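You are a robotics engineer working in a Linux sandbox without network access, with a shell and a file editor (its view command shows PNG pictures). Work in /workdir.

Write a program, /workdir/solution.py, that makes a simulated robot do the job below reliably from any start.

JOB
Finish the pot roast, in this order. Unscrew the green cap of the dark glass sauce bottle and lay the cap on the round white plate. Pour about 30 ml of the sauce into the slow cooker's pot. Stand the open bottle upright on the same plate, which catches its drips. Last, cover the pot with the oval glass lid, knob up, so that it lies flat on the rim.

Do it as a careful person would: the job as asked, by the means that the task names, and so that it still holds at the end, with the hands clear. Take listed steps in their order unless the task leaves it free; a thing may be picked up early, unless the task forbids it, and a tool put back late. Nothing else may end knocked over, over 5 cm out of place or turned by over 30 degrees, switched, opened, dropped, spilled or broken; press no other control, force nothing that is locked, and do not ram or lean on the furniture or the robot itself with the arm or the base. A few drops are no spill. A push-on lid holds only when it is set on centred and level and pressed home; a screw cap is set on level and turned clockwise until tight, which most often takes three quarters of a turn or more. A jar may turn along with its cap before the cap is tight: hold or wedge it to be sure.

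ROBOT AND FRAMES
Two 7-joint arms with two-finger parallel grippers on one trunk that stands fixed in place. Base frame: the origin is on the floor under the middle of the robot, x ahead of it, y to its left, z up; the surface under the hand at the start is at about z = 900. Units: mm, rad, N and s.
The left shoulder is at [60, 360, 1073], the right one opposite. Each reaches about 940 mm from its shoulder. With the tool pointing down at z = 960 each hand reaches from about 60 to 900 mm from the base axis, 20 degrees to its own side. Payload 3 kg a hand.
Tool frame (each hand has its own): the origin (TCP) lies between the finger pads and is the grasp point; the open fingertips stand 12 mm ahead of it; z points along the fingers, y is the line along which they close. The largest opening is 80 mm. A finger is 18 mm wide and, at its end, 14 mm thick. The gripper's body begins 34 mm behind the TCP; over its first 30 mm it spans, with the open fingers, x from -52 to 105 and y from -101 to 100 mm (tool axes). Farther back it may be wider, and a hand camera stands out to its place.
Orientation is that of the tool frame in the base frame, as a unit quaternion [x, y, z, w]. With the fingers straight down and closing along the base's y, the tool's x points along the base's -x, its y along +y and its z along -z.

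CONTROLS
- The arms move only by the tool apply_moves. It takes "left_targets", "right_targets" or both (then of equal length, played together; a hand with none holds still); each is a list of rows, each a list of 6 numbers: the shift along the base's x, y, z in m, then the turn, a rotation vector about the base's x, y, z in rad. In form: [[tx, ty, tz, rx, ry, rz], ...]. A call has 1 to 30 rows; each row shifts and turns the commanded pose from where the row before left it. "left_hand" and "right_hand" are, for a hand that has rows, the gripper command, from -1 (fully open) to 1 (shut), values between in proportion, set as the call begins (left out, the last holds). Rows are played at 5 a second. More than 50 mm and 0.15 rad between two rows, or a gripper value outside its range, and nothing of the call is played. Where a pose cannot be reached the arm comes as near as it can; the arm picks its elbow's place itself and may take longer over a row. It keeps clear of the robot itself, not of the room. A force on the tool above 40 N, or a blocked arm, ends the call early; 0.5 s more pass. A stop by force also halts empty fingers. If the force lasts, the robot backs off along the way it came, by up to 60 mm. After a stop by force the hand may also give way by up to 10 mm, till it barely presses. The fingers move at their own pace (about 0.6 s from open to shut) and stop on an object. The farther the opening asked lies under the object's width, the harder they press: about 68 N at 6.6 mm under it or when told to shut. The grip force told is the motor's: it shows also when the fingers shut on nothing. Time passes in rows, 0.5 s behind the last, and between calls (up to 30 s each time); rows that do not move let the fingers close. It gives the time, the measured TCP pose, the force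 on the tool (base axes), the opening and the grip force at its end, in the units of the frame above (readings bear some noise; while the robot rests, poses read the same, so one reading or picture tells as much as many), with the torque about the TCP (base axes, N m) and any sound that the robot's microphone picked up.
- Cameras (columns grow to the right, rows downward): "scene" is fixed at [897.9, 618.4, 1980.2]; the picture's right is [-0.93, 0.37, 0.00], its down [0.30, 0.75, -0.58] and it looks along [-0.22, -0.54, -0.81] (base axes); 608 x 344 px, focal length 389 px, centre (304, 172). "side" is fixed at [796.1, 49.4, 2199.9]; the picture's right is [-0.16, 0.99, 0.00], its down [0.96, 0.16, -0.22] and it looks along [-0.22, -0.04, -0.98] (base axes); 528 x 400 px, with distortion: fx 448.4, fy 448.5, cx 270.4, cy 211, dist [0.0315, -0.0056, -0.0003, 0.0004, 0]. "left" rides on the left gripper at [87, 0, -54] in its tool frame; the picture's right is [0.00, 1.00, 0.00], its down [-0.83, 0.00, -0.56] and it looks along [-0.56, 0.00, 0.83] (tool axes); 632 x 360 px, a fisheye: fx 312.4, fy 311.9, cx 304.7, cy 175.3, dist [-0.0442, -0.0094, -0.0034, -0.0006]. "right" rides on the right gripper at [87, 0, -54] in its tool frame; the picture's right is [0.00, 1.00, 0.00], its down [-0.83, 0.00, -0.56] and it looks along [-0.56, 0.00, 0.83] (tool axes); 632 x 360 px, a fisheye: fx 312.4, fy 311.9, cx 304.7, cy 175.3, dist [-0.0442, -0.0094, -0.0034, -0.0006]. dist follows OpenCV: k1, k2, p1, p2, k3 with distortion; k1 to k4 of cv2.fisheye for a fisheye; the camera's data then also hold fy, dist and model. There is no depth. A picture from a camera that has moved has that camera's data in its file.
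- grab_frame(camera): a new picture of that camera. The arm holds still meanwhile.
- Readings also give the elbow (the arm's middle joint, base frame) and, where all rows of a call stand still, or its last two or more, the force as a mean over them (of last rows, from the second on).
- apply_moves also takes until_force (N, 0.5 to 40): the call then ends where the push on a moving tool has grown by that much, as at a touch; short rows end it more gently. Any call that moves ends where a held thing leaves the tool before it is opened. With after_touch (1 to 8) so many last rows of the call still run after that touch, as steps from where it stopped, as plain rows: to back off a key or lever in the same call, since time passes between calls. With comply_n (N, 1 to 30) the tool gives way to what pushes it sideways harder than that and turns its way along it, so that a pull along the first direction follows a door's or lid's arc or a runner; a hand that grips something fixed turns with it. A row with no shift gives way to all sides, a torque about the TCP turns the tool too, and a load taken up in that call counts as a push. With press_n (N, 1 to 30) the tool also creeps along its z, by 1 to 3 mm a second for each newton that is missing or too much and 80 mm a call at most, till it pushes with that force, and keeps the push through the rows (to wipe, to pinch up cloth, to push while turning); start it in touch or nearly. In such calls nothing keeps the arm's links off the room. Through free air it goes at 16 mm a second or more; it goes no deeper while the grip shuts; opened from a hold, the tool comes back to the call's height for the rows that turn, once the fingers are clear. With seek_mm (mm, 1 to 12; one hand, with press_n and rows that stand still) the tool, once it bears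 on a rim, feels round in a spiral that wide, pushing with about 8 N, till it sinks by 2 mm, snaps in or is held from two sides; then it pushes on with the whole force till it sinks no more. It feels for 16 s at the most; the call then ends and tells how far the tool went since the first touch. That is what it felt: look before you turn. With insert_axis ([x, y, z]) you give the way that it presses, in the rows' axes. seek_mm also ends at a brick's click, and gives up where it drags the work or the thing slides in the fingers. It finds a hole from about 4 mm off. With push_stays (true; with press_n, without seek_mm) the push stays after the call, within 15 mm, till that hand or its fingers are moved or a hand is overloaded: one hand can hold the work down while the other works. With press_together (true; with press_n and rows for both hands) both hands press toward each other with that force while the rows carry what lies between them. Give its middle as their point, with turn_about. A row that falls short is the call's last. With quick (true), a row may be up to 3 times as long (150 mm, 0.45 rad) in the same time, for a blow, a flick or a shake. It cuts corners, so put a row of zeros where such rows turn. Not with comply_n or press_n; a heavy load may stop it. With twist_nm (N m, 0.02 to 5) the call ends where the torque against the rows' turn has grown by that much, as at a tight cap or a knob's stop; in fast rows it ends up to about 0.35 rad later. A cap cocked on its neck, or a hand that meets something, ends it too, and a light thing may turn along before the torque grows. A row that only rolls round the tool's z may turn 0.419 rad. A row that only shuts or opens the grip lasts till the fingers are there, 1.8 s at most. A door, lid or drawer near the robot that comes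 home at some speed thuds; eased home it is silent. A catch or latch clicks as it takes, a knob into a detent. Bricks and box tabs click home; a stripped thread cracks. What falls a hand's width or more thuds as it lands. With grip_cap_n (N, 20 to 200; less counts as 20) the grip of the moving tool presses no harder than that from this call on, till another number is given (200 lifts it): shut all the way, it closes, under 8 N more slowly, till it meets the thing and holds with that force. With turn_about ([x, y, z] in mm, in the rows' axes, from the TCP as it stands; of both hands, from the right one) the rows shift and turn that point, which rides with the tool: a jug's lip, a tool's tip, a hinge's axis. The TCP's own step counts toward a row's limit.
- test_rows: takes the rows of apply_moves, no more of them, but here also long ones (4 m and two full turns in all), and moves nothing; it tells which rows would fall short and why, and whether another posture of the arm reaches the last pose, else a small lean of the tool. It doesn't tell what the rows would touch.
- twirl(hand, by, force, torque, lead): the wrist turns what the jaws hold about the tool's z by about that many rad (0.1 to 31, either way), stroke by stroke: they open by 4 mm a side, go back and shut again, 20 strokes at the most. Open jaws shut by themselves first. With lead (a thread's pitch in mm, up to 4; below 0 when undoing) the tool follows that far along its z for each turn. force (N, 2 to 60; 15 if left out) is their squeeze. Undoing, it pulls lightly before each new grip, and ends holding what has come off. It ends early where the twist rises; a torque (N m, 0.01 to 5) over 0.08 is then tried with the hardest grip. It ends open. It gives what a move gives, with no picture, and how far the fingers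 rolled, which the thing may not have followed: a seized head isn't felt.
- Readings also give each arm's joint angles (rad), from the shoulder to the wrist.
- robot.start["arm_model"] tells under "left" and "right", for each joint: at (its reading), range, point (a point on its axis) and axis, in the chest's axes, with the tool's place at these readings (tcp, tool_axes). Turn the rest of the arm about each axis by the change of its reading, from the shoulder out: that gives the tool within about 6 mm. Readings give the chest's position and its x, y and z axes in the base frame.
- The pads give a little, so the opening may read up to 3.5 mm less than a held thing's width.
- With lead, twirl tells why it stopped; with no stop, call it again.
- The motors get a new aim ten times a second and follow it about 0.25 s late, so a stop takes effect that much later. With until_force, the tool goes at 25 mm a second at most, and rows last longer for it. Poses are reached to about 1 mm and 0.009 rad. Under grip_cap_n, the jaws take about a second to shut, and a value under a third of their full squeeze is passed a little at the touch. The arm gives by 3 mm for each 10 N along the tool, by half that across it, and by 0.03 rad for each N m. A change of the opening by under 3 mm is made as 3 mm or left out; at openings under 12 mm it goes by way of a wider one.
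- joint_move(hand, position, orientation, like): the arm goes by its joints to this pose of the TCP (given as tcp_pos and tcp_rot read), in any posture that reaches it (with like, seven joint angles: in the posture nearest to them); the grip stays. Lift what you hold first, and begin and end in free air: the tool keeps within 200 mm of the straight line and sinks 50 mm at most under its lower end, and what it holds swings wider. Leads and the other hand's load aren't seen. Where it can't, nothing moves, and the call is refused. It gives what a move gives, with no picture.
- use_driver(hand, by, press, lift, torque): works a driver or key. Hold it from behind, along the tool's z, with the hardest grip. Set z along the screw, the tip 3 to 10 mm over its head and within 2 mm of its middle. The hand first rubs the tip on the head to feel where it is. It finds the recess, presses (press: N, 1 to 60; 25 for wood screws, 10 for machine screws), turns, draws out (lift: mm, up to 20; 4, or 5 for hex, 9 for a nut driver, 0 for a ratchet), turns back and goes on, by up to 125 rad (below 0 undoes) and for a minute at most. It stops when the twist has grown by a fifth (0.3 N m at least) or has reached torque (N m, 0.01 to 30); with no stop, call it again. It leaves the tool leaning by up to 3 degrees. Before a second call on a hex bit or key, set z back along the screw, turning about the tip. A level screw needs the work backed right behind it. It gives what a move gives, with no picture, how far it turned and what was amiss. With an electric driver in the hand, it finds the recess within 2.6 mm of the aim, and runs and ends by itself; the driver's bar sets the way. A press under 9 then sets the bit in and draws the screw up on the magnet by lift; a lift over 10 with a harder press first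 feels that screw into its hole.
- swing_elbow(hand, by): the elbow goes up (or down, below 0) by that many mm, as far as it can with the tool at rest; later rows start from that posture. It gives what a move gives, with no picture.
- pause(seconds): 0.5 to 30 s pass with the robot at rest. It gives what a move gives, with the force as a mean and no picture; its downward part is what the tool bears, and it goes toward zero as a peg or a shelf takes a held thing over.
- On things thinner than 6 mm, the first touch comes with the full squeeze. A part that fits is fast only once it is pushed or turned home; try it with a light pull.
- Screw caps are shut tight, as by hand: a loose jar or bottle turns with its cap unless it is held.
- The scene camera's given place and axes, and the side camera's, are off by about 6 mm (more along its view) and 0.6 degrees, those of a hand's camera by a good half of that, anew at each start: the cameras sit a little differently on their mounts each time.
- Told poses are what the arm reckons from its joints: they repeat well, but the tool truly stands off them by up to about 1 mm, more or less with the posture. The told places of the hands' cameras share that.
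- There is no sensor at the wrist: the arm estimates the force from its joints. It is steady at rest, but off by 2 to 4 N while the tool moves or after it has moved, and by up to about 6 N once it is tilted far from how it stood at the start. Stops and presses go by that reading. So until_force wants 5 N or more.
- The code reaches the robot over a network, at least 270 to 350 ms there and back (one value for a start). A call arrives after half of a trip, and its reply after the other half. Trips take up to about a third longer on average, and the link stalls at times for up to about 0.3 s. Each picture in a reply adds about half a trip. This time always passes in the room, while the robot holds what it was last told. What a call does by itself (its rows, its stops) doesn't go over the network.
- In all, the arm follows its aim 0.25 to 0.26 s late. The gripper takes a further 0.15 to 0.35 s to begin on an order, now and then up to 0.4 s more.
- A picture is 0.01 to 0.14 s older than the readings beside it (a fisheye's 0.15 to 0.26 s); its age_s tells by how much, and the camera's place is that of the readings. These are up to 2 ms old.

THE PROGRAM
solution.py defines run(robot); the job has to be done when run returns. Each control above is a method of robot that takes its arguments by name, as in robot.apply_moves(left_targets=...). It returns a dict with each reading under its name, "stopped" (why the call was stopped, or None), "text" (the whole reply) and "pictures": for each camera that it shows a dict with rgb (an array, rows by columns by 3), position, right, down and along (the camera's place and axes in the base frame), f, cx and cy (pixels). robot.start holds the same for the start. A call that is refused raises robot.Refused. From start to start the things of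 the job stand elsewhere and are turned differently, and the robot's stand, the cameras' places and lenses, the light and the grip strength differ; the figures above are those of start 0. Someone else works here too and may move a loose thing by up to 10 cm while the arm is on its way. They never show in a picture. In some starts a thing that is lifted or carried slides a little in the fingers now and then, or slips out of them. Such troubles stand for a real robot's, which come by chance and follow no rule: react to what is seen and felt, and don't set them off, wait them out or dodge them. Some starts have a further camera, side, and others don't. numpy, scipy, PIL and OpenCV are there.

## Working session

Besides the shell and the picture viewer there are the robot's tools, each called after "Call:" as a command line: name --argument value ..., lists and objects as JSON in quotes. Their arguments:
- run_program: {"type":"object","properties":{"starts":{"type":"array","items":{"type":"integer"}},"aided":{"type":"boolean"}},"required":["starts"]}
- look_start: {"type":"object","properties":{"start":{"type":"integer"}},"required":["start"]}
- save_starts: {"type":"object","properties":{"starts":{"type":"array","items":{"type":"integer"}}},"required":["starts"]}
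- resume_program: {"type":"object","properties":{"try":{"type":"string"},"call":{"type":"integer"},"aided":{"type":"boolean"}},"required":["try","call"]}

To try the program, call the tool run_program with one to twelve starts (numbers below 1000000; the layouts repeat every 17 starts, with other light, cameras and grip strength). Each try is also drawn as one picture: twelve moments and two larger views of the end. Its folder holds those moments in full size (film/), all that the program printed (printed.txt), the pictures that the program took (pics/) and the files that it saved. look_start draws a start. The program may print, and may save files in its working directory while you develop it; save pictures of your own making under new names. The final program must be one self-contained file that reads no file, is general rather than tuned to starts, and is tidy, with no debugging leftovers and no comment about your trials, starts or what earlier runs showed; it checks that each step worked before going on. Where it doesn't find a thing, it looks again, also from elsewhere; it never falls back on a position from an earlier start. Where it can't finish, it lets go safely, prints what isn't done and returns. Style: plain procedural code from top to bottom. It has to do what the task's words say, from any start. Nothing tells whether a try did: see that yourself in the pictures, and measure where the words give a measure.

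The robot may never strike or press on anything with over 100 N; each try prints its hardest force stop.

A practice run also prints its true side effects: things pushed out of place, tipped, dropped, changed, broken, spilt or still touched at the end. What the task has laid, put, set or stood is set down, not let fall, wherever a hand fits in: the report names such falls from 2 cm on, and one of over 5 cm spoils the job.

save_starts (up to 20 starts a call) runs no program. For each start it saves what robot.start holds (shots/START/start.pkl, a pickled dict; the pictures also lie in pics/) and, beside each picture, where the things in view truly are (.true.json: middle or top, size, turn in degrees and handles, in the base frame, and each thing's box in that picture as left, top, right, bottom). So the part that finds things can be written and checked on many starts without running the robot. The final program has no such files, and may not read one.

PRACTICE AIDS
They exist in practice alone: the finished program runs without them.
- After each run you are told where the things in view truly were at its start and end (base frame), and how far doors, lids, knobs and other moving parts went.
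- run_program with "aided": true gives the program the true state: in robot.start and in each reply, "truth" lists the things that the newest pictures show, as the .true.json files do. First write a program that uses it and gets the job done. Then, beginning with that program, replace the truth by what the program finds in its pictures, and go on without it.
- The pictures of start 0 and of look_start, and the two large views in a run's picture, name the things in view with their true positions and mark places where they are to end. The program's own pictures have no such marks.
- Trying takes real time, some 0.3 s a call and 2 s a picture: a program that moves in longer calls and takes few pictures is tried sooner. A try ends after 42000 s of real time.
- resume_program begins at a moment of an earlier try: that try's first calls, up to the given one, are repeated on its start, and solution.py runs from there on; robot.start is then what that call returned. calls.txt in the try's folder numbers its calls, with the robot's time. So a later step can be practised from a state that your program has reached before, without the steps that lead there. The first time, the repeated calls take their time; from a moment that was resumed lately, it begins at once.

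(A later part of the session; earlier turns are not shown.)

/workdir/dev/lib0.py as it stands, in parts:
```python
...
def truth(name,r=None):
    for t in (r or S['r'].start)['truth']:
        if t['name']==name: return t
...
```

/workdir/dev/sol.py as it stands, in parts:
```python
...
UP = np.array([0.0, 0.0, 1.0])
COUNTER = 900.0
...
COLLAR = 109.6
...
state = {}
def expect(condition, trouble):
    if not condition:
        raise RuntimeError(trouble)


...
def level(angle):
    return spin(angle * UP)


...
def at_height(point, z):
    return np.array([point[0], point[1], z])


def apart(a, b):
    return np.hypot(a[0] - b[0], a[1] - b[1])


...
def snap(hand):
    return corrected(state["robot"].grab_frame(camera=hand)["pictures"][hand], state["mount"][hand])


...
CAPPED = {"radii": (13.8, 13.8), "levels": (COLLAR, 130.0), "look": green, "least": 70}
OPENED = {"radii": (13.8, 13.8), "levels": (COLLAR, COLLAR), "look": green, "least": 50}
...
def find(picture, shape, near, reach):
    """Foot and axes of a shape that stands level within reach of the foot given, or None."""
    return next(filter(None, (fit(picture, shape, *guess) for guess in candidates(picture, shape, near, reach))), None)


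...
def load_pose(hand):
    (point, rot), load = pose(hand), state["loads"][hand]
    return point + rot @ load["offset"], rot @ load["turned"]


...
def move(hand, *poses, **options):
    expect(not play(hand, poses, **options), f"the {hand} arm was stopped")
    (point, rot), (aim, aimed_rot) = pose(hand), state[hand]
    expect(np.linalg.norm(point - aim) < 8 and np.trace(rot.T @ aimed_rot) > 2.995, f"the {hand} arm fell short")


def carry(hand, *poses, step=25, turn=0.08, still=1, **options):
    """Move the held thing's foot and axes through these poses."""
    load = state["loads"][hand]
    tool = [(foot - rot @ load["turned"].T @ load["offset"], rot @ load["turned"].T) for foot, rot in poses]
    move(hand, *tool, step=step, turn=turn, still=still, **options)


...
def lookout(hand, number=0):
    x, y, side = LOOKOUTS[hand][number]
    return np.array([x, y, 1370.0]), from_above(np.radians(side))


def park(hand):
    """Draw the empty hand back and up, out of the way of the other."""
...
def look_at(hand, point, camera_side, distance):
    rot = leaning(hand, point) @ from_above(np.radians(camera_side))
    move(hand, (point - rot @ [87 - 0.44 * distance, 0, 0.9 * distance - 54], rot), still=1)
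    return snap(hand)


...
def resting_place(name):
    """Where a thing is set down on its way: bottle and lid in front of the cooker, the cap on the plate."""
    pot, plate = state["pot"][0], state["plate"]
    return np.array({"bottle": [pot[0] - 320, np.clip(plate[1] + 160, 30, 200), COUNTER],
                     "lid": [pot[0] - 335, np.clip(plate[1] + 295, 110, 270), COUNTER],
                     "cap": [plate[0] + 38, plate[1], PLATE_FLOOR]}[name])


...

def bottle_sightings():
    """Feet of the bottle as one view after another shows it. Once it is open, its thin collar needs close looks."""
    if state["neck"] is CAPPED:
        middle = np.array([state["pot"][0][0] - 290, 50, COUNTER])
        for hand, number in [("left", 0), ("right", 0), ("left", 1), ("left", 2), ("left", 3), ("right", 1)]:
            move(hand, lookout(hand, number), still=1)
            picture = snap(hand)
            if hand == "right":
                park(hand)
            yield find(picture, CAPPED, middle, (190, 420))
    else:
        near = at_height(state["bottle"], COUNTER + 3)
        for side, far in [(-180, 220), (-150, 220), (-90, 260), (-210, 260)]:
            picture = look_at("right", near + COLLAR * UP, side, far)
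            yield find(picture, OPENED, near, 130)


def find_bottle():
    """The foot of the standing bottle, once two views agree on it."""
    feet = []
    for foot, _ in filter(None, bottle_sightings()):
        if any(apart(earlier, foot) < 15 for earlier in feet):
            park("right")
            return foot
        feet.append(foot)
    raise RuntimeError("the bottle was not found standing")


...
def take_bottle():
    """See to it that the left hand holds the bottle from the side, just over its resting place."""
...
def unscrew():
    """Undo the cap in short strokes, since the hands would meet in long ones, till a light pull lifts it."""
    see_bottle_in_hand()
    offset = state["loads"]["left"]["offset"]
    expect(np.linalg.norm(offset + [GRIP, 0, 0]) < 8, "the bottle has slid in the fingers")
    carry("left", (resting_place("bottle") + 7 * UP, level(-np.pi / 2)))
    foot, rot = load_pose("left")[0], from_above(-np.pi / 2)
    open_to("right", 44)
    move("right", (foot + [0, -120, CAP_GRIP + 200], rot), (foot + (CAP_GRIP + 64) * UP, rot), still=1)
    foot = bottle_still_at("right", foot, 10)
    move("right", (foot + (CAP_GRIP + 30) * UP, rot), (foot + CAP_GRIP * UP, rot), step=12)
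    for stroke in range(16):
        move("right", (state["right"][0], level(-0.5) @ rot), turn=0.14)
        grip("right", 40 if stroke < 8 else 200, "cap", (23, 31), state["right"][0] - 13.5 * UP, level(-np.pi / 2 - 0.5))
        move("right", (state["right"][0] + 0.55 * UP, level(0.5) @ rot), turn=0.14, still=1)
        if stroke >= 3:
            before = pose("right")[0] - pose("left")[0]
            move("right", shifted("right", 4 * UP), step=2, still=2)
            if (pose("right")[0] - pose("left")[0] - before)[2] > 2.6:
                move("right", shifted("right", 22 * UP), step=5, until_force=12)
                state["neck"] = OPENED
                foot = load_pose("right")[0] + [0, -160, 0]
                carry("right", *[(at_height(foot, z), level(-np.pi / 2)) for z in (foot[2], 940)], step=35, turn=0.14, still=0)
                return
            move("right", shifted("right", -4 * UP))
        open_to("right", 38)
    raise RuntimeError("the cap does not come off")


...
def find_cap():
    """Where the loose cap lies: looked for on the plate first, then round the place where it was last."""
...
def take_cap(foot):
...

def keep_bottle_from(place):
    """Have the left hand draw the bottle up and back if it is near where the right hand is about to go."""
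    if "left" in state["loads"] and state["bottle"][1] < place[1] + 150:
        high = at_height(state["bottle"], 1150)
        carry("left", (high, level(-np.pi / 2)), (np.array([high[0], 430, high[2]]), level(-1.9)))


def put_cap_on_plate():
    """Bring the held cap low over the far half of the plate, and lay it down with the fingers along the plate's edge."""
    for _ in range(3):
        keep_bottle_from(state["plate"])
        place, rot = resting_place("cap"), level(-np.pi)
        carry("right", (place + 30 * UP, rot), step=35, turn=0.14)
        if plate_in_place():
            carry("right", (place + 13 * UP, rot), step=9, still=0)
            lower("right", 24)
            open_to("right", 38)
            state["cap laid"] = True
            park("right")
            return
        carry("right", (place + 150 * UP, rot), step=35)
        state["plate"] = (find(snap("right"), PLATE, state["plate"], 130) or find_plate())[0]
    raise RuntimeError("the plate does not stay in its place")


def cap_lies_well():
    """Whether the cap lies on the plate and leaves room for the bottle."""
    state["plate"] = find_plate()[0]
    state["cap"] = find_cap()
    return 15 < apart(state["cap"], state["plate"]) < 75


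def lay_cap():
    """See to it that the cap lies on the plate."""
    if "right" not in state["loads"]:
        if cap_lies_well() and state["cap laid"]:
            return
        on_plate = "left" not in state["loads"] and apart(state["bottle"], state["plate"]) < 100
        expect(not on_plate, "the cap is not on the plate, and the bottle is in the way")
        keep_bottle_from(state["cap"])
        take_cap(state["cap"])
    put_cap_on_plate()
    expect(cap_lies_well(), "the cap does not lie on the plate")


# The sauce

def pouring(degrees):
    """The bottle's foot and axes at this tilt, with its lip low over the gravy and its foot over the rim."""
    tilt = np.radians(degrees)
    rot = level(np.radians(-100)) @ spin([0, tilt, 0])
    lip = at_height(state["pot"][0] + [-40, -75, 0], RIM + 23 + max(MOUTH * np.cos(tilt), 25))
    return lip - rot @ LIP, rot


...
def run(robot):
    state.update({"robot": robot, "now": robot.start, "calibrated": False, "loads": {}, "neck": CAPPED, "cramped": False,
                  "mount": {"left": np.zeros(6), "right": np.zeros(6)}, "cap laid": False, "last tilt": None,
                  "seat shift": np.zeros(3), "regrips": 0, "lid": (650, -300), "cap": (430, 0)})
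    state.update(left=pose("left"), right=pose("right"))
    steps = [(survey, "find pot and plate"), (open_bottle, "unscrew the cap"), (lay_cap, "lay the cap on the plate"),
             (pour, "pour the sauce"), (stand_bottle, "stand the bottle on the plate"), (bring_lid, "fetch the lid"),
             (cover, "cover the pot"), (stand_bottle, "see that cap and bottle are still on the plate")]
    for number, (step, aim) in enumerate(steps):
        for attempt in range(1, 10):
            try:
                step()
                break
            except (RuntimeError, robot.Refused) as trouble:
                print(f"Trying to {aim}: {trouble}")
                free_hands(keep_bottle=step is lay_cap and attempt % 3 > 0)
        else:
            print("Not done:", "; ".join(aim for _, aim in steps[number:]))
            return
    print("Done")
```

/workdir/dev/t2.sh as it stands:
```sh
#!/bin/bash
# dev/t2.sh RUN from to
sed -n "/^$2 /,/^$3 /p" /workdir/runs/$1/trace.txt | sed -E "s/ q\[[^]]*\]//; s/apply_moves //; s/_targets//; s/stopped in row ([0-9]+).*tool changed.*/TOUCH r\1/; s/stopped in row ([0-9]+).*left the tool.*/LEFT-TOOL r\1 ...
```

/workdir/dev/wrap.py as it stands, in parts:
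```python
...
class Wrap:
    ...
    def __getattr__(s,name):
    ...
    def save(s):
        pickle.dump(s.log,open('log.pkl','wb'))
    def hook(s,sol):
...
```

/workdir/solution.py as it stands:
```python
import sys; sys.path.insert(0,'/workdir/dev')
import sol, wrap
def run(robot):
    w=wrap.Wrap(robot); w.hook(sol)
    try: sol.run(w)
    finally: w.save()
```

```bash
cd /workdir && python3 - <<'E'
s=open('dev/sol.py').read()
def rep(a,b,n=1):
    global s
    assert s.count(a)>=1,a
    s=s.replace(a,b)
def between(a,b,new):
    global s
    i=s.index(a); j=s.index(b,i); s=s[:i]+new+s[j:]
between('def bottle_sightings','def find_bottle','''def bottle_sightings():
    """Feet of the bottle as one view after another shows it. Once it is open, its thin collar needs close looks."""
    if state["neck"] is CAPPED:
        middle = np.array([state["pot"][0][0] - 290, 50, COUNTER])
        for hand, number in [("left", 0), ("right", 0), ("left", 1), ("left", 2), ("left", 3), ("right", 1)]:
            move(hand, lookout(hand, number), still=1)
            picture = snap(hand)
            park(hand) if hand == "right" else None
            yield find(picture, CAPPED, middle, (190, 420))
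    if "bottle" in state:
        near = at_height(state["bottle"], COUNTER + 3)
        park("left")
        for side, far in [(-180, 220), (-150, 220), (-90, 260), (-210, 260)]:
            picture = look_at("right", near + COLLAR * UP, side, far)
            yield find(picture, OPENED, near, 130) or find(picture, CAPPED, near, 130)


'''.replace('''            park(hand) if hand == "right" else None
''','''            if hand == "right":
                park(hand)
'''))
between('def keep_bottle_from','def put_cap_on_plate','''def keep_bottle_from(y):
    """Have the left hand draw the bottle back, and if need be up, from a line that the right hand is to work at."""
    if "left" in state["loads"] and state["bottle"][1] < y + 150:
        back = np.array([resting_place("bottle")[0], y + 170, COUNTER + 28 if y < 150 else 1150])
        carry("left", (at_height(state["bottle"], back[2]), level(-np.pi / 2)), (back, level(-np.pi / 2)))


''')
rep('keep_bottle_from(state["plate"])','keep_bottle_from(state["plate"][1])')
between('def lay_cap','# The sauce','''def lay_cap():
    """See to it that the cap lies on the plate."""
    if "right" not in state["loads"]:
        if state["cap laid"] and cap_lies_well():
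            return
        take_bottle()
        keep_bottle_from(state["cap"][1] + 70)
        foot = find_cap()
        keep_bottle_from(foot[1])
        take_cap(foot)
    put_cap_on_plate()
    expect(cap_lies_well(), "the cap does not lie on the plate")


''')
rep('keep_bottle=step is lay_cap and attempt % 3 > 0)','keep_bottle=step in (open_bottle, lay_cap) and attempt % 3 > 0)')
rep('''    foot, rot = load_pose("left")
    carry("left", (at_height(foot, 1150), rot), pouring(25), pouring(40), step=30)''','''    foot, rot = load_pose("left")
    carry("left", (at_height(foot, max(foot[2], 1150)), rot), pouring(25), pouring(40), step=30)''') if False else None
open('dev/sol.py','w').write(s)
E
cat > dev/faults.py <<'E'
import sys,inspect; sys.path.insert(0,'/workdir/dev')
import numpy as np, sol, wrap
PL=[(450,-194),(470,-374),(389,-235),(439,-207),(415,-133),(415,-251),(414,-164),(461,-101),(358,-192),(378,-167),(323,-209),(403,-355),(403,-279),(384,-243),(368,-162),(378,-307),(377,-118)]
# layout -> list of (function, predicate on kwargs, fraction of rows before the slip)
F={'liftoff':('unscrew',lambda k:k.get('until_force')==12,0.5),
   'capcarry':('unscrew',lambda k:'right_targets' in k and sum(r[1] for r in k['right_targets'])<-0.15,0.45),
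   'caplow':('put_cap_on_plate',lambda k:'right_targets' in k,0.3),
   'caphover':('put_cap_on_plate',lambda k:'right_targets' in k,0.95),
   'pourlift':('pour',lambda k:len(k.get('left_targets',[]))>15,0),
   'stand':('stand_bottle',lambda k:len(k.get('left_targets',[]))>3,0.6)}
PLAN=PLANHERE
class Faulty(wrap.Wrap):
    def apply_moves(s,**k):
        base=wrap.Wrap.__getattr__(s,'apply_moves'); stack=[f.function for f in inspect.stack(0)]
        for name in list(s.todo):
            fn,pred,frac=F[name]
            if fn in stack[:5] and pred(k):
                s.todo.remove(name); h='left' if 'left_targets' in k else 'right'; rows=k[h+'_targets']; n=int(len(rows)*frac)
                print(s.n,'INJECT',name); print('# INJECT',name,file=s.f)
                if n: base(**{**k,h+'_targets':rows[:n]})
                base(**{h+'_targets':[[0]*6]*2,h+'_hand':1-(s.last[h+'_finger_gap']+3.5)/40})
                if name=='pourlift': base(**{h+'_targets':rows[:4]})
                r=dict(base(**{h+'_targets':[[0]*6]*2,h+'_hand':1})); r['stopped']='injected'; return r
        return base(**k)
def run(robot):
    w=Faulty(robot); w.hook(sol)
    p=w.truth['side plate']['centre']; lay=int(np.argmin([np.hypot(p[0]-x,p[1]-y) for x,y in PL]))
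    w.todo=[t for t in PLAN[lay] if t in F]
    shift=[t for t in PLAN[lay] if not isinstance(t,str)]
    if shift:
        c=sol.cover; first=[1]
        def cover():
            sol.state['seat shift']+=np.array(shift[0])*(1 if first else 0)
            try: c()
            finally:
                if first and sol.apart(sol.state['lid'],sol.state['pot'][0])<60: sol.state['seat shift']-=np.array(shift[0]); first.clear()
                elif first: sol.state['seat shift']-=np.array(shift[0])
        sol.cover=cover
    try: sol.run(w)
    finally: w.save()
E
sed 's/PLANHERE/{0:["liftoff",(3.5,0,0)],1:["capcarry",(0,3.5,0)],2:["caplow",(-3.5,0,0)],3:["caphover","pourlift"],4:["pourlift",(0,-3.5,0)],5:["stand","liftoff"],6:["capcarry","stand"]}/' dev/faults.py > solution.py; python3 -m pyflakes dev/sol.py 2>/dev/null; python3 -c "import ast;ast.parse(open('solution.py').read())"
```

```text
(no output)
```

Call:
run_program --starts '[34,35,19,37,38,39,40]' --aided true

```text
start 34: the program ran to its end; ended at 448 s after 247 calls; force stops 0; side effects: none; picture: runs/025_start34/film.png
truly, at the start (base frame, mm): browning sauce bottle middle [507.0, 220.0, 963.0], turned -44.0 degrees; side plate middle [450.0, -194.0, 910.0], turned 1.0 degrees; slow cooker pot middle [800.0, 200.0, 1036.0], turned -90.0 degrees; glass lid middle [792.0, -246.0, 938.0], turned -2.0 degrees; pot rim top [800.0, 200.0, 1092.0], turned -90.0 degrees; bottle cap middle [507.0, 220.0, 1021.0], turned -44.0 degrees; onion piece middle [724.0, 277.0, 1065.0], turned -162.0 degrees; onion piece middle [719.0, 204.0, 1066.0], turned -6.0 degrees; onion piece middle [778.0, 329.0, 1066.0], turned -82.0 degrees; onion piece middle [773.0, 297.0, 1067.0], turned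 -43.0 degrees; onion piece middle [744.0, 182.0, 1066.0], turned -128.0 degrees; heat dial middle [636.0, 245.0, 972.0], turned to -60.0 degrees (shut -60.0, open 60.0); onion piece middle [758.0, 140.0, 1065.0], turned -114.0 degrees
truly, at the end (base frame, mm): browning sauce bottle middle [479.0, 264.0, 963.0], turned -59.0 degrees; side plate middle [450.0, -194.0, 910.0], turned 1.0 degrees; slow cooker pot middle [800.0, 200.0, 1036.0], turned -90.0 degrees; glass lid middle [792.0, -246.0, 938.0], turned -2.0 degrees; pot rim top [800.0, 200.0, 1092.0], turned -90.0 degrees
truly, parts that move: heat dial turns from -60 (shut) to 60 (open) degrees: -60 at the start, -60 to -60 on the way, -60 at the end; crockery cupboard drawer slides from 0 (shut) to 475 (open) mm: 0 at the start, 0 to 0 on the way, 0 at the end; timer key slides from 0 (shut) to 2 (open) mm: -0 at the start, -0 to -0 on the way, -0 at the end; clear key slides from 0 (shut) to 2 (open) mm: -0 at the start, -0 to -0 on the way, -0 at the end
72 INJECT liftoff
76 Trying to unscrew the cap: the cap is not in the right hand's grip
92 Trying to lay the cap on the plate: the cap was not found
103 Trying to lay the cap on the plate: the cap was not found
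114 Trying to lay the cap on the plate: the cap was not found
154 Trying to lay the cap on the plate: the cap was not found
165 Trying to lay the cap on the plate: the cap was not found
176 Trying to lay the cap on the plate: the cap was not found
216 Trying to lay the cap on the plate: the cap was not found
227 Trying to lay the cap on the plate: the cap was not found
238 Trying to lay the cap on the plate: the cap was not found
247 Not done: lay the cap on the plate; pour the sauce; stand the bottle on the plate; fetch the lid; cover the pot; see that cap and bottle are still on the plate

start 35: the program ran to its end; ended at 475 s after 276 calls; force stops 0; side effects: none; picture: runs/025_start35/film.png
truly, at the start (base frame, mm): browning sauce bottle middle [517.0, 292.0, 963.0], turned -144.0 degrees; side plate middle [470.0, -374.0, 910.0], turned 168.0 degrees; slow cooker pot middle [800.0, 150.0, 1036.0], turned -90.0 degrees; glass lid middle [792.0, -296.0, 938.0], turned -2.0 degrees; pot rim top [800.0, 150.0, 1092.0], turned -90.0 degrees; bottle cap middle [517.0, 292.0, 1021.0], turned -144.0 degrees; onion piece middle [719.0, 154.0, 1066.0], turned -6.0 degrees
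truly, at the end (base frame, mm): browning sauce bottle middle [448.0, -376.0, 969.0], turned -137.0 degrees; side plate middle [470.0, -374.0, 910.0], turned 168.0 degrees; slow cooker pot middle [800.0, 150.0, 1036.0], turned -90.0 degrees; glass lid middle [801.0, 150.0, 1131.0], turned 91.0 degrees; pot rim top [800.0, 150.0, 1092.0], turned -90.0 degrees; bottle cap middle [503.0, -373.0, 914.0], turned 122.0 degrees
truly, parts that move: heat dial turns from -60 (shut) to 60 (open) degrees: -60 at the start, -60 to -60 on the way, -60 at the end; crockery cupboard drawer slides from 0 (shut) to 475 (open) mm: 0 at the start, 0 to 0 on the way, 0 at the end; dial turns from 0 (shut) to 355 (open) degrees: 0 at the start, 0 to 0 on the way, 0 at the end; timer key slides from 0 (shut) to 2 (open) mm: -0 at the start, -0 to -0 on the way, -0 at the end; clear key slides from 0 (shut) to 2 (open) mm: -0 at the start, -0 to -0 on the way, -0 at the end
73 INJECT capcarry
77 Trying to unscrew the cap: the cap is not in the right hand's grip
217 Trying to cover the pot: the lid rides on the edge of the rim
240 Trying to cover the pot: the lid rides on the edge of the rim
276 Done

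start 19: the program ran to its end; ended at 399 s after 221 calls; force stops 0; side effects: none; picture: runs/025_start19/film.png
truly, at the start (base frame, mm): browning sauce bottle middle [342.0, 216.0, 963.0], turned 129.0 degrees; side plate middle [389.0, -235.0, 910.0], turned 0.0 degrees; slow cooker pot middle [700.0, 150.0, 1036.0], turned -90.0 degrees; glass lid middle [692.0, -296.0, 938.0], turned -2.0 degrees; pot rim top [700.0, 150.0, 1092.0], turned -90.0 degrees; bottle cap middle [342.0, 216.0, 1021.0], turned 129.0 degrees; onion piece middle [624.0, 227.0, 1065.0], turned -162.0 degrees; onion piece middle [619.0, 154.0, 1066.0], turned -6.0 degrees; onion piece middle [678.0, 279.0, 1066.0], turned -82.0 degrees; onion piece middle [644.0, 132.0, 1066.0], turned -128.0 degrees; heat dial middle [536.0, 195.0, 972.0], turned to -60.0 degrees (shut -60.0, open 60.0)
truly, at the end (base frame, mm): browning sauce bottle middle [380.0, 81.0, 963.0], turned 136.0 degrees; side plate middle [389.0, -235.0, 910.0], turned 0.0 degrees; slow cooker pot middle [700.0, 150.0, 1036.0], turned -90.0 degrees; glass lid middle [692.0, -296.0, 938.0], turned -2.0 degrees; pot rim top [700.0, 150.0, 1092.0], turned -90.0 degrees
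truly, parts that move: heat dial turns from -60 (shut) to 60 (open) degrees: -60 at the start, -60 to -60 on the way, -60 at the end; timer key slides from 0 (shut) to 2 (open) mm: -0 at the start, -0 to -0 on the way, -0 at the end; clear key slides from 0 (shut) to 2 (open) mm: -0 at the start, -0 to -0 on the way, -0 at the end
75 INJECT caplow
79 Trying to lay the cap on the plate: the cap is not in the right hand's grip
90 Trying to lay the cap on the plate: the cap is no longer where it lay
99 Trying to lay the cap on the plate: the cap is no longer where it lay
137 Trying to lay the cap on the plate: the cap is no longer where it lay
146 Trying to lay the cap on the plate: the cap is no longer where it lay
155 Trying to lay the cap on the plate: the cap is no longer where it lay
159 While freeing the right hand: the right arm fell short
192 Trying to lay the cap on the plate: the right arm fell short
196 Trying to lay the cap on the plate: the right arm fell short
199 While freeing the right hand: the right arm fell short
206 Trying to lay the cap on the plate: the right arm fell short
211 While freeing the right hand: the right arm fell short
214 While freeing the right hand: the right arm fell short
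221 Not done: lay the cap on the plate; pour the sauce; stand the bottle on the plate; fetch the lid; cover the pot; see that cap and bottle are still on the plate

start 37: the program ran to its end; ended at 458 s after 261 calls; force stops 0; side effects: none; picture: runs/025_start37/film.png
truly, at the start (base frame, mm): browning sauce bottle middle [457.0, 241.0, 963.0], turned -90.0 degrees; side plate middle [439.0, -207.0, 910.0], turned -86.0 degrees; slow cooker pot middle [750.0, 200.0, 1036.0], turned -90.0 degrees; glass lid middle [742.0, -246.0, 938.0], turned -2.0 degrees; pot rim top [750.0, 200.0, 1092.0], turned -90.0 degrees; bottle cap middle [457.0, 241.0, 1021.0], turned -90.0 degrees; onion piece middle [674.0, 277.0, 1065.0], turned -162.0 degrees; onion piece middle [669.0, 204.0, 1066.0], turned -6.0 degrees; onion piece middle [695.0, 314.0, 1065.0], turned -9.0 degrees; onion piece middle [697.0, 302.0, 1065.0], turned -1.0 degrees; onion piece middle [694.0, 182.0, 1066.0], turned -128.0 degrees; onion piece middle [723.0, 297.0, 1067.0], turned -43.0 degrees; onion piece middle [728.0, 329.0, 1066.0], turned -82.0 degrees; onion piece middle [708.0, 140.0, 1065.0], turned -114.0 degrees; onion piece middle [727.0, 136.0, 1066.0], turned -120.0 degrees; heat dial middle [586.0, 245.0, 972.0], turned to -60.0 degrees (shut -60.0, open 60.0)
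truly, at the end (base frame, mm): browning sauce bottle middle [422.0, -212.0, 969.0], turned -96.0 degrees; side plate middle [439.0, -207.0, 910.0], turned -86.0 degrees; slow cooker pot middle [750.0, 200.0, 1036.0], turned -90.0 degrees; glass lid middle [751.0, 200.0, 1131.0], turned 90.0 degrees; pot rim top [750.0, 200.0, 1092.0], turned -90.0 degrees; onion piece middle [681.0, 299.0, 1067.0], turned -28.0 degrees; onion piece middle [695.0, 314.0, 1066.0], turned -9.0 degrees; onion piece middle [708.0, 324.0, 1067.0], turned -19.0 degrees; onion piece middle [674.0, 277.0, 1066.0], turned -162.0 degrees; onion piece middle [697.0, 302.0, 1066.0], turned -1.0 degrees; onion piece middle [728.0, 329.0, 1067.0], turned -82.0 degrees; onion piece middle [723.0, 297.0, 1067.0], turned -43.0 degrees
truly, parts that move: heat dial turns from -60 (shut) to 60 (open) degrees: -60 at the start, -60 to -60 on the way, -60 at the end; timer key slides from 0 (shut) to 2 (open) mm: -0 at the start, -0 to -0 on the way, -0 at the end; clear key slides from 0 (shut) to 2 (open) mm: -0 at the start, -0 to -0 on the way, -0 at the end; crockery cupboard drawer slides from 0 (shut) to 475 (open) mm: 0 at the start, 0 to 0 on the way, 0 at the end
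75 INJECT caphover
79 Trying to lay the cap on the plate: the cap is not in the right hand's grip
106 INJECT pourlift
110 Trying to pour the sauce: the bottle is not in the left hand's grip
261 Done

start 38: the program ran to its end; ended at 580 s after 350 calls; force stops 0; side effects: none; picture: runs/025_start38/film.png
truly, at the start (base frame, mm): browning sauce bottle middle [348.0, 218.0, 963.0], turned 70.0 degrees; side plate middle [415.0, -133.0, 910.0], turned 1.0 degrees; slow cooker pot middle [750.0, 200.0, 1036.0], turned -90.0 degrees; glass lid middle [742.0, -246.0, 938.0], turned -2.0 degrees; pot rim top [750.0, 200.0, 1092.0], turned -90.0 degrees; onion piece middle [674.0, 277.0, 1065.0], turned -162.0 degrees; onion piece middle [728.0, 329.0, 1066.0], turned -82.0 degrees; onion piece middle [669.0, 204.0, 1066.0], turned -6.0 degrees; onion piece middle [694.0, 182.0, 1066.0], turned -128.0 degrees; bottle cap middle [348.0, 218.0, 1021.0], turned 70.0 degrees; heat dial middle [586.0, 245.0, 972.0], turned to -60.0 degrees (shut -60.0, open 60.0); carrot slice middle [820.0, 268.0, 1064.0], turned -58.0 degrees
truly, at the end (base frame, mm): browning sauce bottle middle [403.0, -137.0, 969.0], turned 81.0 degrees; side plate middle [415.0, -133.0, 910.0], turned 1.0 degrees; slow cooker pot middle [750.0, 200.0, 1036.0], turned -90.0 degrees; glass lid middle [750.0, 200.0, 1131.0], turned 90.0 degrees; pot rim top [750.0, 200.0, 1092.0], turned -90.0 degrees; onion piece middle [681.0, 299.0, 1067.0], turned -27.0 degrees; onion piece middle [695.0, 314.0, 1067.0], turned -9.0 degrees; onion piece middle [708.0, 324.0, 1067.0], turned -20.0 degrees; onion piece middle [674.0, 277.0, 1066.0], turned -162.0 degrees;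 onion piece middle [697.0, 301.0, 1066.0], turned -3.0 degrees; onion piece middle [728.0, 329.0, 1067.0], turned -82.0 degrees; onion piece middle [723.0, 297.0, 1068.0], turned -43.0 degrees
truly, parts that move: heat dial turns from -60 (shut) to 60 (open) degrees: -60 at the start, -60 to -60 on the way, -60 at the end; clear key slides from 0 (shut) to 2 (open) mm: -0 at the start, -0 to -0 on the way, -0 at the end; timer key slides from 0 (shut) to 2 (open) mm: -0 at the start, -0 to -0 on the way, -0 at the end
45 Trying to unscrew the cap: the bottle has slid in the fingers
50 Trying to unscrew the cap: the bottle has slid in the fingers
55 Trying to unscrew the cap: the bottle has slid in the fingers
128 INJECT pourlift
132 Trying to pour the sauce: the bottle is not in the left hand's grip
161 Trying to pour the sauce: the bottle is not in the left hand's grip
266 Trying to fetch the lid: the lid is no longer where it lay
314 Trying to cover the pot: the lid rides on the edge of the rim
350 Done

start 39: the program ran to its end; ended at 623 s after 349 calls; force stops 0; side effects: none; picture: runs/025_start39/film.png
truly, at the start (base frame, mm): browning sauce bottle middle [351.0, 83.0, 963.0], turned -97.0 degrees; side plate middle [415.0, -251.0, 910.0], turned -145.0 degrees; slow cooker pot middle [750.0, 150.0, 1036.0], turned -90.0 degrees; glass lid middle [742.0, -296.0, 938.0], turned -2.0 degrees; pot rim top [750.0, 150.0, 1092.0], turned -90.0 degrees; bottle cap middle [351.0, 83.0, 1021.0], turned -97.0 degrees; onion piece middle [669.0, 154.0, 1066.0], turned -6.0 degrees; onion piece middle [758.0, 18.0, 1065.0], turned -150.0 degrees; onion piece middle [708.0, 90.0, 1065.0], turned -114.0 degrees
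truly, at the end (base frame, mm): browning sauce bottle middle [410.0, -253.0, 969.0], turned -74.0 degrees; side plate middle [415.0, -251.0, 910.0], turned -145.0 degrees; slow cooker pot middle [750.0, 150.0, 1036.0], turned -90.0 degrees; glass lid middle [751.0, 149.0, 1131.0], turned 91.0 degrees; pot rim top [750.0, 150.0, 1092.0], turned -90.0 degrees
truly, parts that move: heat dial turns from -60 (shut) to 60 (open) degrees: -60 at the start, -60 to -60 on the way, -60 at the end; crockery cupboard drawer slides from 0 (shut) to 475 (open) mm: 0 at the start, 0 to 0 on the way, 0 at the end; timer key slides from 0 (shut) to 2 (open) mm: -0 at the start, -0 to -0 on the way, -0 at the end; clear key slides from 0 (shut) to 2 (open) mm: -0 at the start, -0 to -0 on the way, -0 at the end
72 INJECT liftoff
76 Trying to unscrew the cap: the cap is not in the right hand's grip
168 INJECT stand
172 Trying to stand the bottle on the plate: the bottle is not in the left hand's grip
206 Trying to stand the bottle on the plate: the bottle is no longer where it was
239 Trying to stand the bottle on the plate: the bottle is no longer where it was
349 Done

start 40: the program ran to its end; ended at 484 s after 292 calls; force stops 0; side effects: none; picture: runs/025_start40/film.png
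truly, at the start (base frame, mm): browning sauce bottle middle [440.0, 158.0, 963.0], turned -112.0 degrees; side plate middle [414.0, -164.0, 910.0], turned -129.0 degrees; slow cooker pot middle [750.0, 100.0, 1036.0], turned -90.0 degrees; glass lid middle [742.0, -346.0, 938.0], turned -2.0 degrees; pot rim top [750.0, 100.0, 1092.0], turned -90.0 degrees; bottle cap middle [440.0, 158.0, 1021.0], turned -112.0 degrees; onion piece middle [674.0, 177.0, 1065.0], turned -162.0 degrees; onion piece middle [669.0, 104.0, 1066.0], turned -6.0 degrees
truly, at the end (base frame, mm): browning sauce bottle middle [385.0, -180.0, 969.0], turned -111.0 degrees; side plate middle [410.0, -168.0, 910.0], turned -118.0 degrees; slow cooker pot middle [750.0, 100.0, 1036.0], turned -90.0 degrees; glass lid middle [751.0, 101.0, 1131.0], turned 90.0 degrees; pot rim top [750.0, 100.0, 1092.0], turned -90.0 degrees
truly, parts that move: heat dial turns from -60 (shut) to 60 (open) degrees: -60 at the start, -60 to -60 on the way, -60 at the end; clear key slides from 0 (shut) to 2 (open) mm: -0 at the start, -0 to -0 on the way, -0 at the end; timer key slides from 0 (shut) to 2 (open) mm: -0 at the start, -0 to -0 on the way, -0 at the end; crockery cupboard drawer slides from 0 (shut) to 475 (open) mm: 0 at the start, 0 to 0 on the way, 0 at the end
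73 INJECT capcarry
77 Trying to unscrew the cap: the cap is not in the right hand's grip
164 INJECT stand
168 Trying to stand the bottle on the plate: the bottle is not in the left hand's grip
231 Trying to fetch the lid: the lid is no longer where it lay
292 Done
```

```bash
cd /workdir; ls; ls runs | tail -20; wc -l dev/sol.py; cat dev/sol.py | sed -n 1,330p
```

```text
dev
pics
runs
shots
solution.py
start0
023_start27
023_start28
023_start29
023_start30
023_start31
023_start32
023_start33
023_start36
024_start27
024_start29
024_start31
024_start32
024_start33
025_start19
025_start34
025_start35
025_start37
025_start38
025_start39
025_start40
933 dev/sol.py
"""Finish the pot roast: open the sauce, pour 30 ml, put cap and bottle on the plate, cover the pot.

The left hand holds the bottle from the side and pours; the right hand unscrews the cap. No arm
reaches both lid and pot, so the right hand brings the lid in front of the cooker and the left
hand sets it on. Everything is found with the two hand cameras. Units: mm, rad, N, ml.
"""
import cv2
import numpy as np
from scipy.ndimage import gaussian_filter1d
from scipy.optimize import least_squares
from scipy.spatial.transform import Rotation

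UP = np.array([0.0, 0.0, 1.0])
COUNTER = 900.0
PLATE_FLOOR = 906.0
RIM = 1092.0

# Heights over the bottle's foot, and the lid's heights over its lower edge.
GRIP = 67.0
COLLAR = 109.6
CAP_GRIP = 127.0
MOUTH = 126.0
LIP = np.array([11.0, 0.0, MOUTH])
LID_HANDLE = 67.0
LID_BOSS = np.array([46.0, 0.0, 36.0])

# What the bottle can still hold at each tilt in degrees, from its inner shape.
DOSE = 30.0
TILTS = [40, 50, 60, 65, 70, 74, 78, 94, 98, 105]
HOLDS = [137, 136, 134, 130, 123, 113, 97, 22, 8, 0]

SHOULDER = {"left": np.array([60.0, 360.0, 1073.0]), "right": np.array([60.0, -360.0, 1073.0])}
SIDE_POSTURE = [-0.3, -0.3, 0.3, 2.4, 1.5, 1.8, 1.0]
DOWN_POSTURE = [0.1, -0.3, 0.0, 1.9, 0.0, 1.5, -1.4]

# Places from which a hand overlooks the counter: x, y and the side that its camera is on, in degrees.
LOOKOUTS = {"left": [(500, 330, 90), (370, 250, 180), (600, 330, 180), (370, 0, 180)],
            "right": [(500, -430, -90), (370, -250, -180), (600, -360, -180), (480, -200, -90)]}

state = {}


def expect(condition, trouble):
    if not condition:
        raise RuntimeError(trouble)


# Geometry

def heading(angle):
    return np.array([np.cos(angle), np.sin(angle), 0.0])


def spin(vector):
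    return Rotation.from_rotvec(vector).as_matrix()


def level(angle):
    return spin(angle * UP)


def unit(vectors):
    return vectors / np.linalg.norm(vectors, axis=-1, keepdims=True)


def at_height(point, z):
    return np.array([point[0], point[1], z])


def apart(a, b):
    return np.hypot(a[0] - b[0], a[1] - b[1])


def from_above(camera_side):
    return level(camera_side) @ np.diag([1, -1, -1])


def from_side(angle):
    return level(angle) @ np.fliplr(np.diag([1, -1, 1]))


def long_axis(rot, near):
    """The direction of an oval's long axis that lies nearest to the angle given."""
    yaw = np.arctan2(rot[1, 0], rot[0, 0])
    return yaw + np.pi * np.round((near - yaw) / np.pi)


def oval(a, b, count=120):
    """Points round a level ellipse, and their outward normals."""
    turn = np.linspace(0, 2 * np.pi, count, endpoint=False)
    normals = np.column_stack([b * np.cos(turn), a * np.sin(turn), 0 * turn])
    points = np.column_stack([a * np.cos(turn), b * np.sin(turn), 0 * turn])
    return points, unit(normals)


# Pictures

def corrected(picture, error):
    """The picture with its camera shifted (mm) and turned (mrad) by the error of its mount."""
    frame = np.column_stack([picture["right"], picture["down"], picture["along"]])
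    right, down, along = (frame @ spin(error[3:] / 1000)).T
    return dict(picture, position=picture["position"] + frame @ error[:3], right=right, down=down, along=along)


def snap(hand):
    return corrected(state["robot"].grab_frame(camera=hand)["pictures"][hand], state["mount"][hand])


def camera_axes(picture):
    return np.array([picture["right"], picture["down"], picture["along"]])


def project(picture, points):
    """Fisheye pixels of base-frame points; those beyond the lens's view land far outside the picture."""
    local = (points - picture["position"]) @ camera_axes(picture).T
    radius = np.hypot(local[..., 0], local[..., 1]) + 1e-9
    angle = np.arctan2(radius, local[..., 2])
    scale = np.where(angle < 1.05, angle * np.polyval([*picture["dist"][::-1], 1], angle ** 2), 10) / radius
    return np.stack([picture["cx"] + picture["f"] * scale * local[..., 0],
                     picture["cy"] + picture["fy"] * scale * local[..., 1]], -1)


def sample(picture, image, points):
    pixels = project(picture, points).astype(np.float32)
    return cv2.remap(image, pixels[..., 0], pixels[..., 1], cv2.INTER_LINEAR, borderValue=float("nan"))


def covered_by(picture, points):
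    """Mask of the pixels within the outline of these points."""
    mask = np.zeros(picture["rgb"].shape[:2], np.uint8)
    return cv2.fillConvexPoly(mask, cv2.convexHull(project(picture, points).astype(np.int32)), 1) > 0


def colours(picture):
    return cv2.split(cv2.GaussianBlur(picture["rgb"].astype(np.float32), (0, 0), 1.0))


def green(picture):
    r, g, b = colours(picture)
    return 7 * np.minimum(g - (r + b) / 2, g - r) / (g + 60)


def orange(picture):
    r, _, b = colours(picture)
    return (r - b) / 90


def white(picture):
    return (np.min(colours(picture), 0) - 40) / 150


def bright(picture):
    return np.log((np.mean(colours(picture), 0) + 10) / 35)


def steel(picture):
    return np.log(np.min(colours(picture), 0) + 15) / 1.2


# Each thing is found by an oval part of it: its radii, its lowest and highest level over the thing's
# foot, what sets it off in a picture, and how many of 120 points round it have to show at the least.
GRAVY = {"radii": (150.3, 120.1), "levels": (170.7, 170.7), "look": orange, "least": 30}
PLATE = {"radii": (100.0, 100.0), "levels": (21.5, 21.5), "look": white, "least": 30}
LID = {"radii": (159.5, 129.8), "levels": (9.3, 9.3), "look": bright, "least": 30}
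CAPPED = {"radii": (13.8, 13.8), "levels": (COLLAR, 130.0), "look": green, "least": 70}
OPENED = {"radii": (13.8, 13.8), "levels": (COLLAR, COLLAR), "look": green, "least": 50}
BOSS = {"radii": (11.0, 11.0), "levels": (0.0, 0.0), "look": steel, "least": 30}
LOOSE_CAP = {"radii": (13.8, 13.8), "levels": (0.0, 16.5), "look": green}


def candidates(picture, shape, near, reach):
    """The three places within reach of the foot given, and at its height, that look most like the shape."""
    radii, cell, rise = shape["radii"], 2.5, np.mean(shape["levels"]) * UP
    half = int((radii[0] + 15) / cell)
    xs, ys = (np.arange(-r - half * cell, r + (half + 1) * cell, cell) for r in np.broadcast_to(reach, 2))
    feet = near + np.stack([*np.meshgrid(xs, ys), np.zeros((len(ys), len(xs)))], -1)
    seen = np.clip(np.nan_to_num(sample(picture, shape["look"](picture), feet + rise)), 0, 1.5 if shape is LID else 1)
    x, y = np.meshgrid(*[cell * np.arange(-half, half + 1)] * 2)
    yaws, scores = np.radians(np.arange(0, 180, 180 if radii[0] == radii[1] else 6)), []
    for yaw in yaws:
        out = np.hypot((x * np.cos(yaw) + y * np.sin(yaw)) / radii[0], (y * np.cos(yaw) - x * np.sin(yaw)) / radii[1])
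        out = (out - 1) * np.mean(radii)
        thin = shape is LID or shape is OPENED
        on, off = (abs(out) < 3, abs(abs(out) - 8) < 3) if thin else (abs(out + 7) <= 7, abs(out - 7) < 7)
        scores.append(cv2.matchTemplate(seen, (on / on.sum() - off / off.sum()).astype(np.float32), cv2.TM_CCORR))
    scores = np.array(scores)
    for _ in range(3):
        turn, row, column = np.unravel_index(scores.argmax(), scores.shape)
        yield feet[row + half, column + half], level(yaws[turn])
        scores[:, max(row - 10, 0):row + 11, max(column - 10, 0):column + 11] = -9


def edges(picture, shape, foot, rot, reach):
    """Points of the shape's silhouette, and for each the plane through the camera in which an edge shows near it."""
    points, outward = oval(*shape["radii"])
    facing = np.sum(((picture["position"] - foot) @ rot - points) * outward, 1)
    points[:, 2] = np.where(facing > 0, *shape["levels"])
    rays, tangents = foot + points @ rot.T - picture["position"], np.cross(UP, outward) @ rot.T
    grain = min(0.5, 0.7 * np.median(np.linalg.norm(rays, axis=1)) / picture["f"]) if shape is not LID else 0.5
    steps = np.arange(-reach - 10 * grain, reach + 10.1 * grain, grain)
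    across = rays[:, None] + steps[:, None] * unit(np.cross(rays, tangents))[:, None]
    profiles = sample(picture, shape["look"](picture), picture["position"] + across)
    if shape is LID:
        smooth = gaussian_filter1d(profiles, 2)
        strength = smooth[:, 10:-10] - np.maximum(smooth[:, :-20], smooth[:, 20:])
    else:
        strength = -7 * gaussian_filter1d(profiles, 2, order=1)[:, 10:-10]
    behind_neck = (facing < 0.6 * facing.min()) & (shape is OPENED)
    clear = np.flatnonzero((strength.max(1) > 0.15) & ~behind_neck)
    planes = unit(np.cross(across[clear, 10 + strength[clear].argmax(1)], tangents[clear]))
    return points[clear], planes @ camera_axes(picture).T


def misfit(picture, seen, foot, rot):
    """How far, in pixels, each point of a silhouette lies from its edge."""
    rays = foot + seen[0] @ rot.T - picture["position"]
    return np.sum(unit(rays) * (seen[1] @ camera_axes(picture)), 1) * picture["f"]


def fit(picture, shape, foot, rot=np.eye(3), freedom=None):
    """Foot and axes of a shape near the guess, or None. Its freedom is a list of shifts and turns; else it lies level."""
    freedom = np.diag([20, 20, 0, 0, 0, 0.15])[[0, 1, 5] if np.ptp(shape["radii"]) else [0, 1]] if freedom is None else np.array(freedom)
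    change = np.zeros(len(freedom))

    def placed(change):
        return foot + change @ freedom[:, :3], spin(change @ freedom[:, 3:]) @ rot

    for reach in (8, 5, 3):
        seen = edges(picture, shape, *placed(change), reach)
        if len(seen[0]) < 30:
            return None
        change = least_squares(lambda c: np.r_[misfit(picture, seen, *placed(c)), c], change,
                               loss="cauchy", f_scale=reach / 3, max_nfev=20).x
    pixel = np.linalg.norm(foot + shape["levels"][0] * rot[:, 2] - picture["position"]) / picture["f"]
    close = abs(misfit(picture, seen, *placed(change))) < 1 + (0.8 if state["calibrated"] else 2) / pixel
    return placed(change) if close.sum() >= shape["least"] and close.mean() > 0.6 else None


def find(picture, shape, near, reach):
    """Foot and axes of a shape that stands level within reach of the foot given, or None."""
    return next(filter(None, (fit(picture, shape, *guess) for guess in candidates(picture, shape, near, reach))), None)


def loose_cap(picture, near, reach):
    """Where the cap lies, whichever way up, within reach of the place given, or None."""
    for foot, _ in candidates(picture, LOOSE_CAP, near, reach):
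        rings = sample(picture, green(picture), foot + 8 * UP + np.array([oval(5, 5)[0], oval(28, 28)[0]]))
        inside, around = np.mean(rings > 0.4, 1)
        if inside > 0.8 and around < 0.25:
            return foot
    return None


# Moves

def pose(hand):
    now = state["now"]
    return np.array(now[hand + "_tcp_pos"]), Rotation.from_quat(now[hand + "_tcp_rot"]).as_matrix()


def shifted(hand, shift):
    return state[hand][0] + shift, state[hand][1]


def holds(hand):
    now = state["now"]
    narrowest, widest = state["loads"][hand]["gap"]
    return narrowest < now[hand + "_finger_gap"] < widest and now[hand + "_finger_force"] > 10


def load_pose(hand):
    (point, rot), load = pose(hand), state["loads"][hand]
    return point + rot @ load["offset"], rot @ load["turned"]


def check_loads():
    """Note where each held thing has got to, and feel that it is still in the fingers."""
    for hand, load in list(state["loads"].items()):
        state[load["name"]] = load_pose(hand)[0]
        if not holds(hand):
            state["now"] = state["robot"].pause(seconds=1)
        if not holds(hand):
            del state["loads"][hand]
            raise RuntimeError(f"the {load['name']} is not in the {hand} hand's grip")


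def play(hand, poses, step=40, turn=0.12, still=0, **options):
    """Send the rows that lead through the poses; tell why the arm was stopped, if it was."""
    rows, aims = [], [state[hand]]
    for point, rot in poses:
        start, start_rot = aims[-1]
        shift, swing = point - start, Rotation.from_matrix(rot @ start_rot.T).as_rotvec()
        count = int(np.ceil(max(1, np.linalg.norm(shift) / step, np.linalg.norm(swing) / turn)))
        rows += [(np.r_[shift / 1000, swing] / count).tolist()] * count
        aims += [(start + shift * part, spin(swing * part) @ start_rot) for part in np.linspace(0, 1, count + 1)[1:]]
    rows += [[0.0] * 6] * still
    for first in range(0, len(rows), 30):
        state["now"] = state["robot"].apply_moves(**{hand + "_targets": rows[first:first + 30]}, **options)
        stopped = state["now"]["stopped"]
        state[hand] = pose(hand) if stopped else aims[:first + 31][-1]
        check_loads()
        if stopped:
            return stopped
    return None


def move(hand, *poses, **options):
    expect(not play(hand, poses, **options), f"the {hand} arm was stopped")
    (point, rot), (aim, aimed_rot) = pose(hand), state[hand]
    expect(np.linalg.norm(point - aim) < 8 and np.trace(rot.T @ aimed_rot) > 2.995, f"the {hand} arm fell short")


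def carry(hand, *poses, step=25, turn=0.08, still=1, **options):
    """Move the held thing's foot and axes through these poses."""
    load = state["loads"][hand]
    tool = [(foot - rot @ load["turned"].T @ load["offset"], rot @ load["turned"].T) for foot, rot in poses]
    move(hand, *tool, step=step, turn=turn, still=still, **options)


def lower(hand, depth):
    """Go down until the load meets its support."""
    expect(play(hand, [shifted(hand, -depth * UP)], step=1.2, until_force=6), "nothing was felt underneath")


def open_to(hand, opening):
    state["loads"].pop(hand, None)
    play(hand, [], still=2, **{hand + "_hand": 1 - opening / 40})


def grip(hand, force, name, gap, foot, rot):
```

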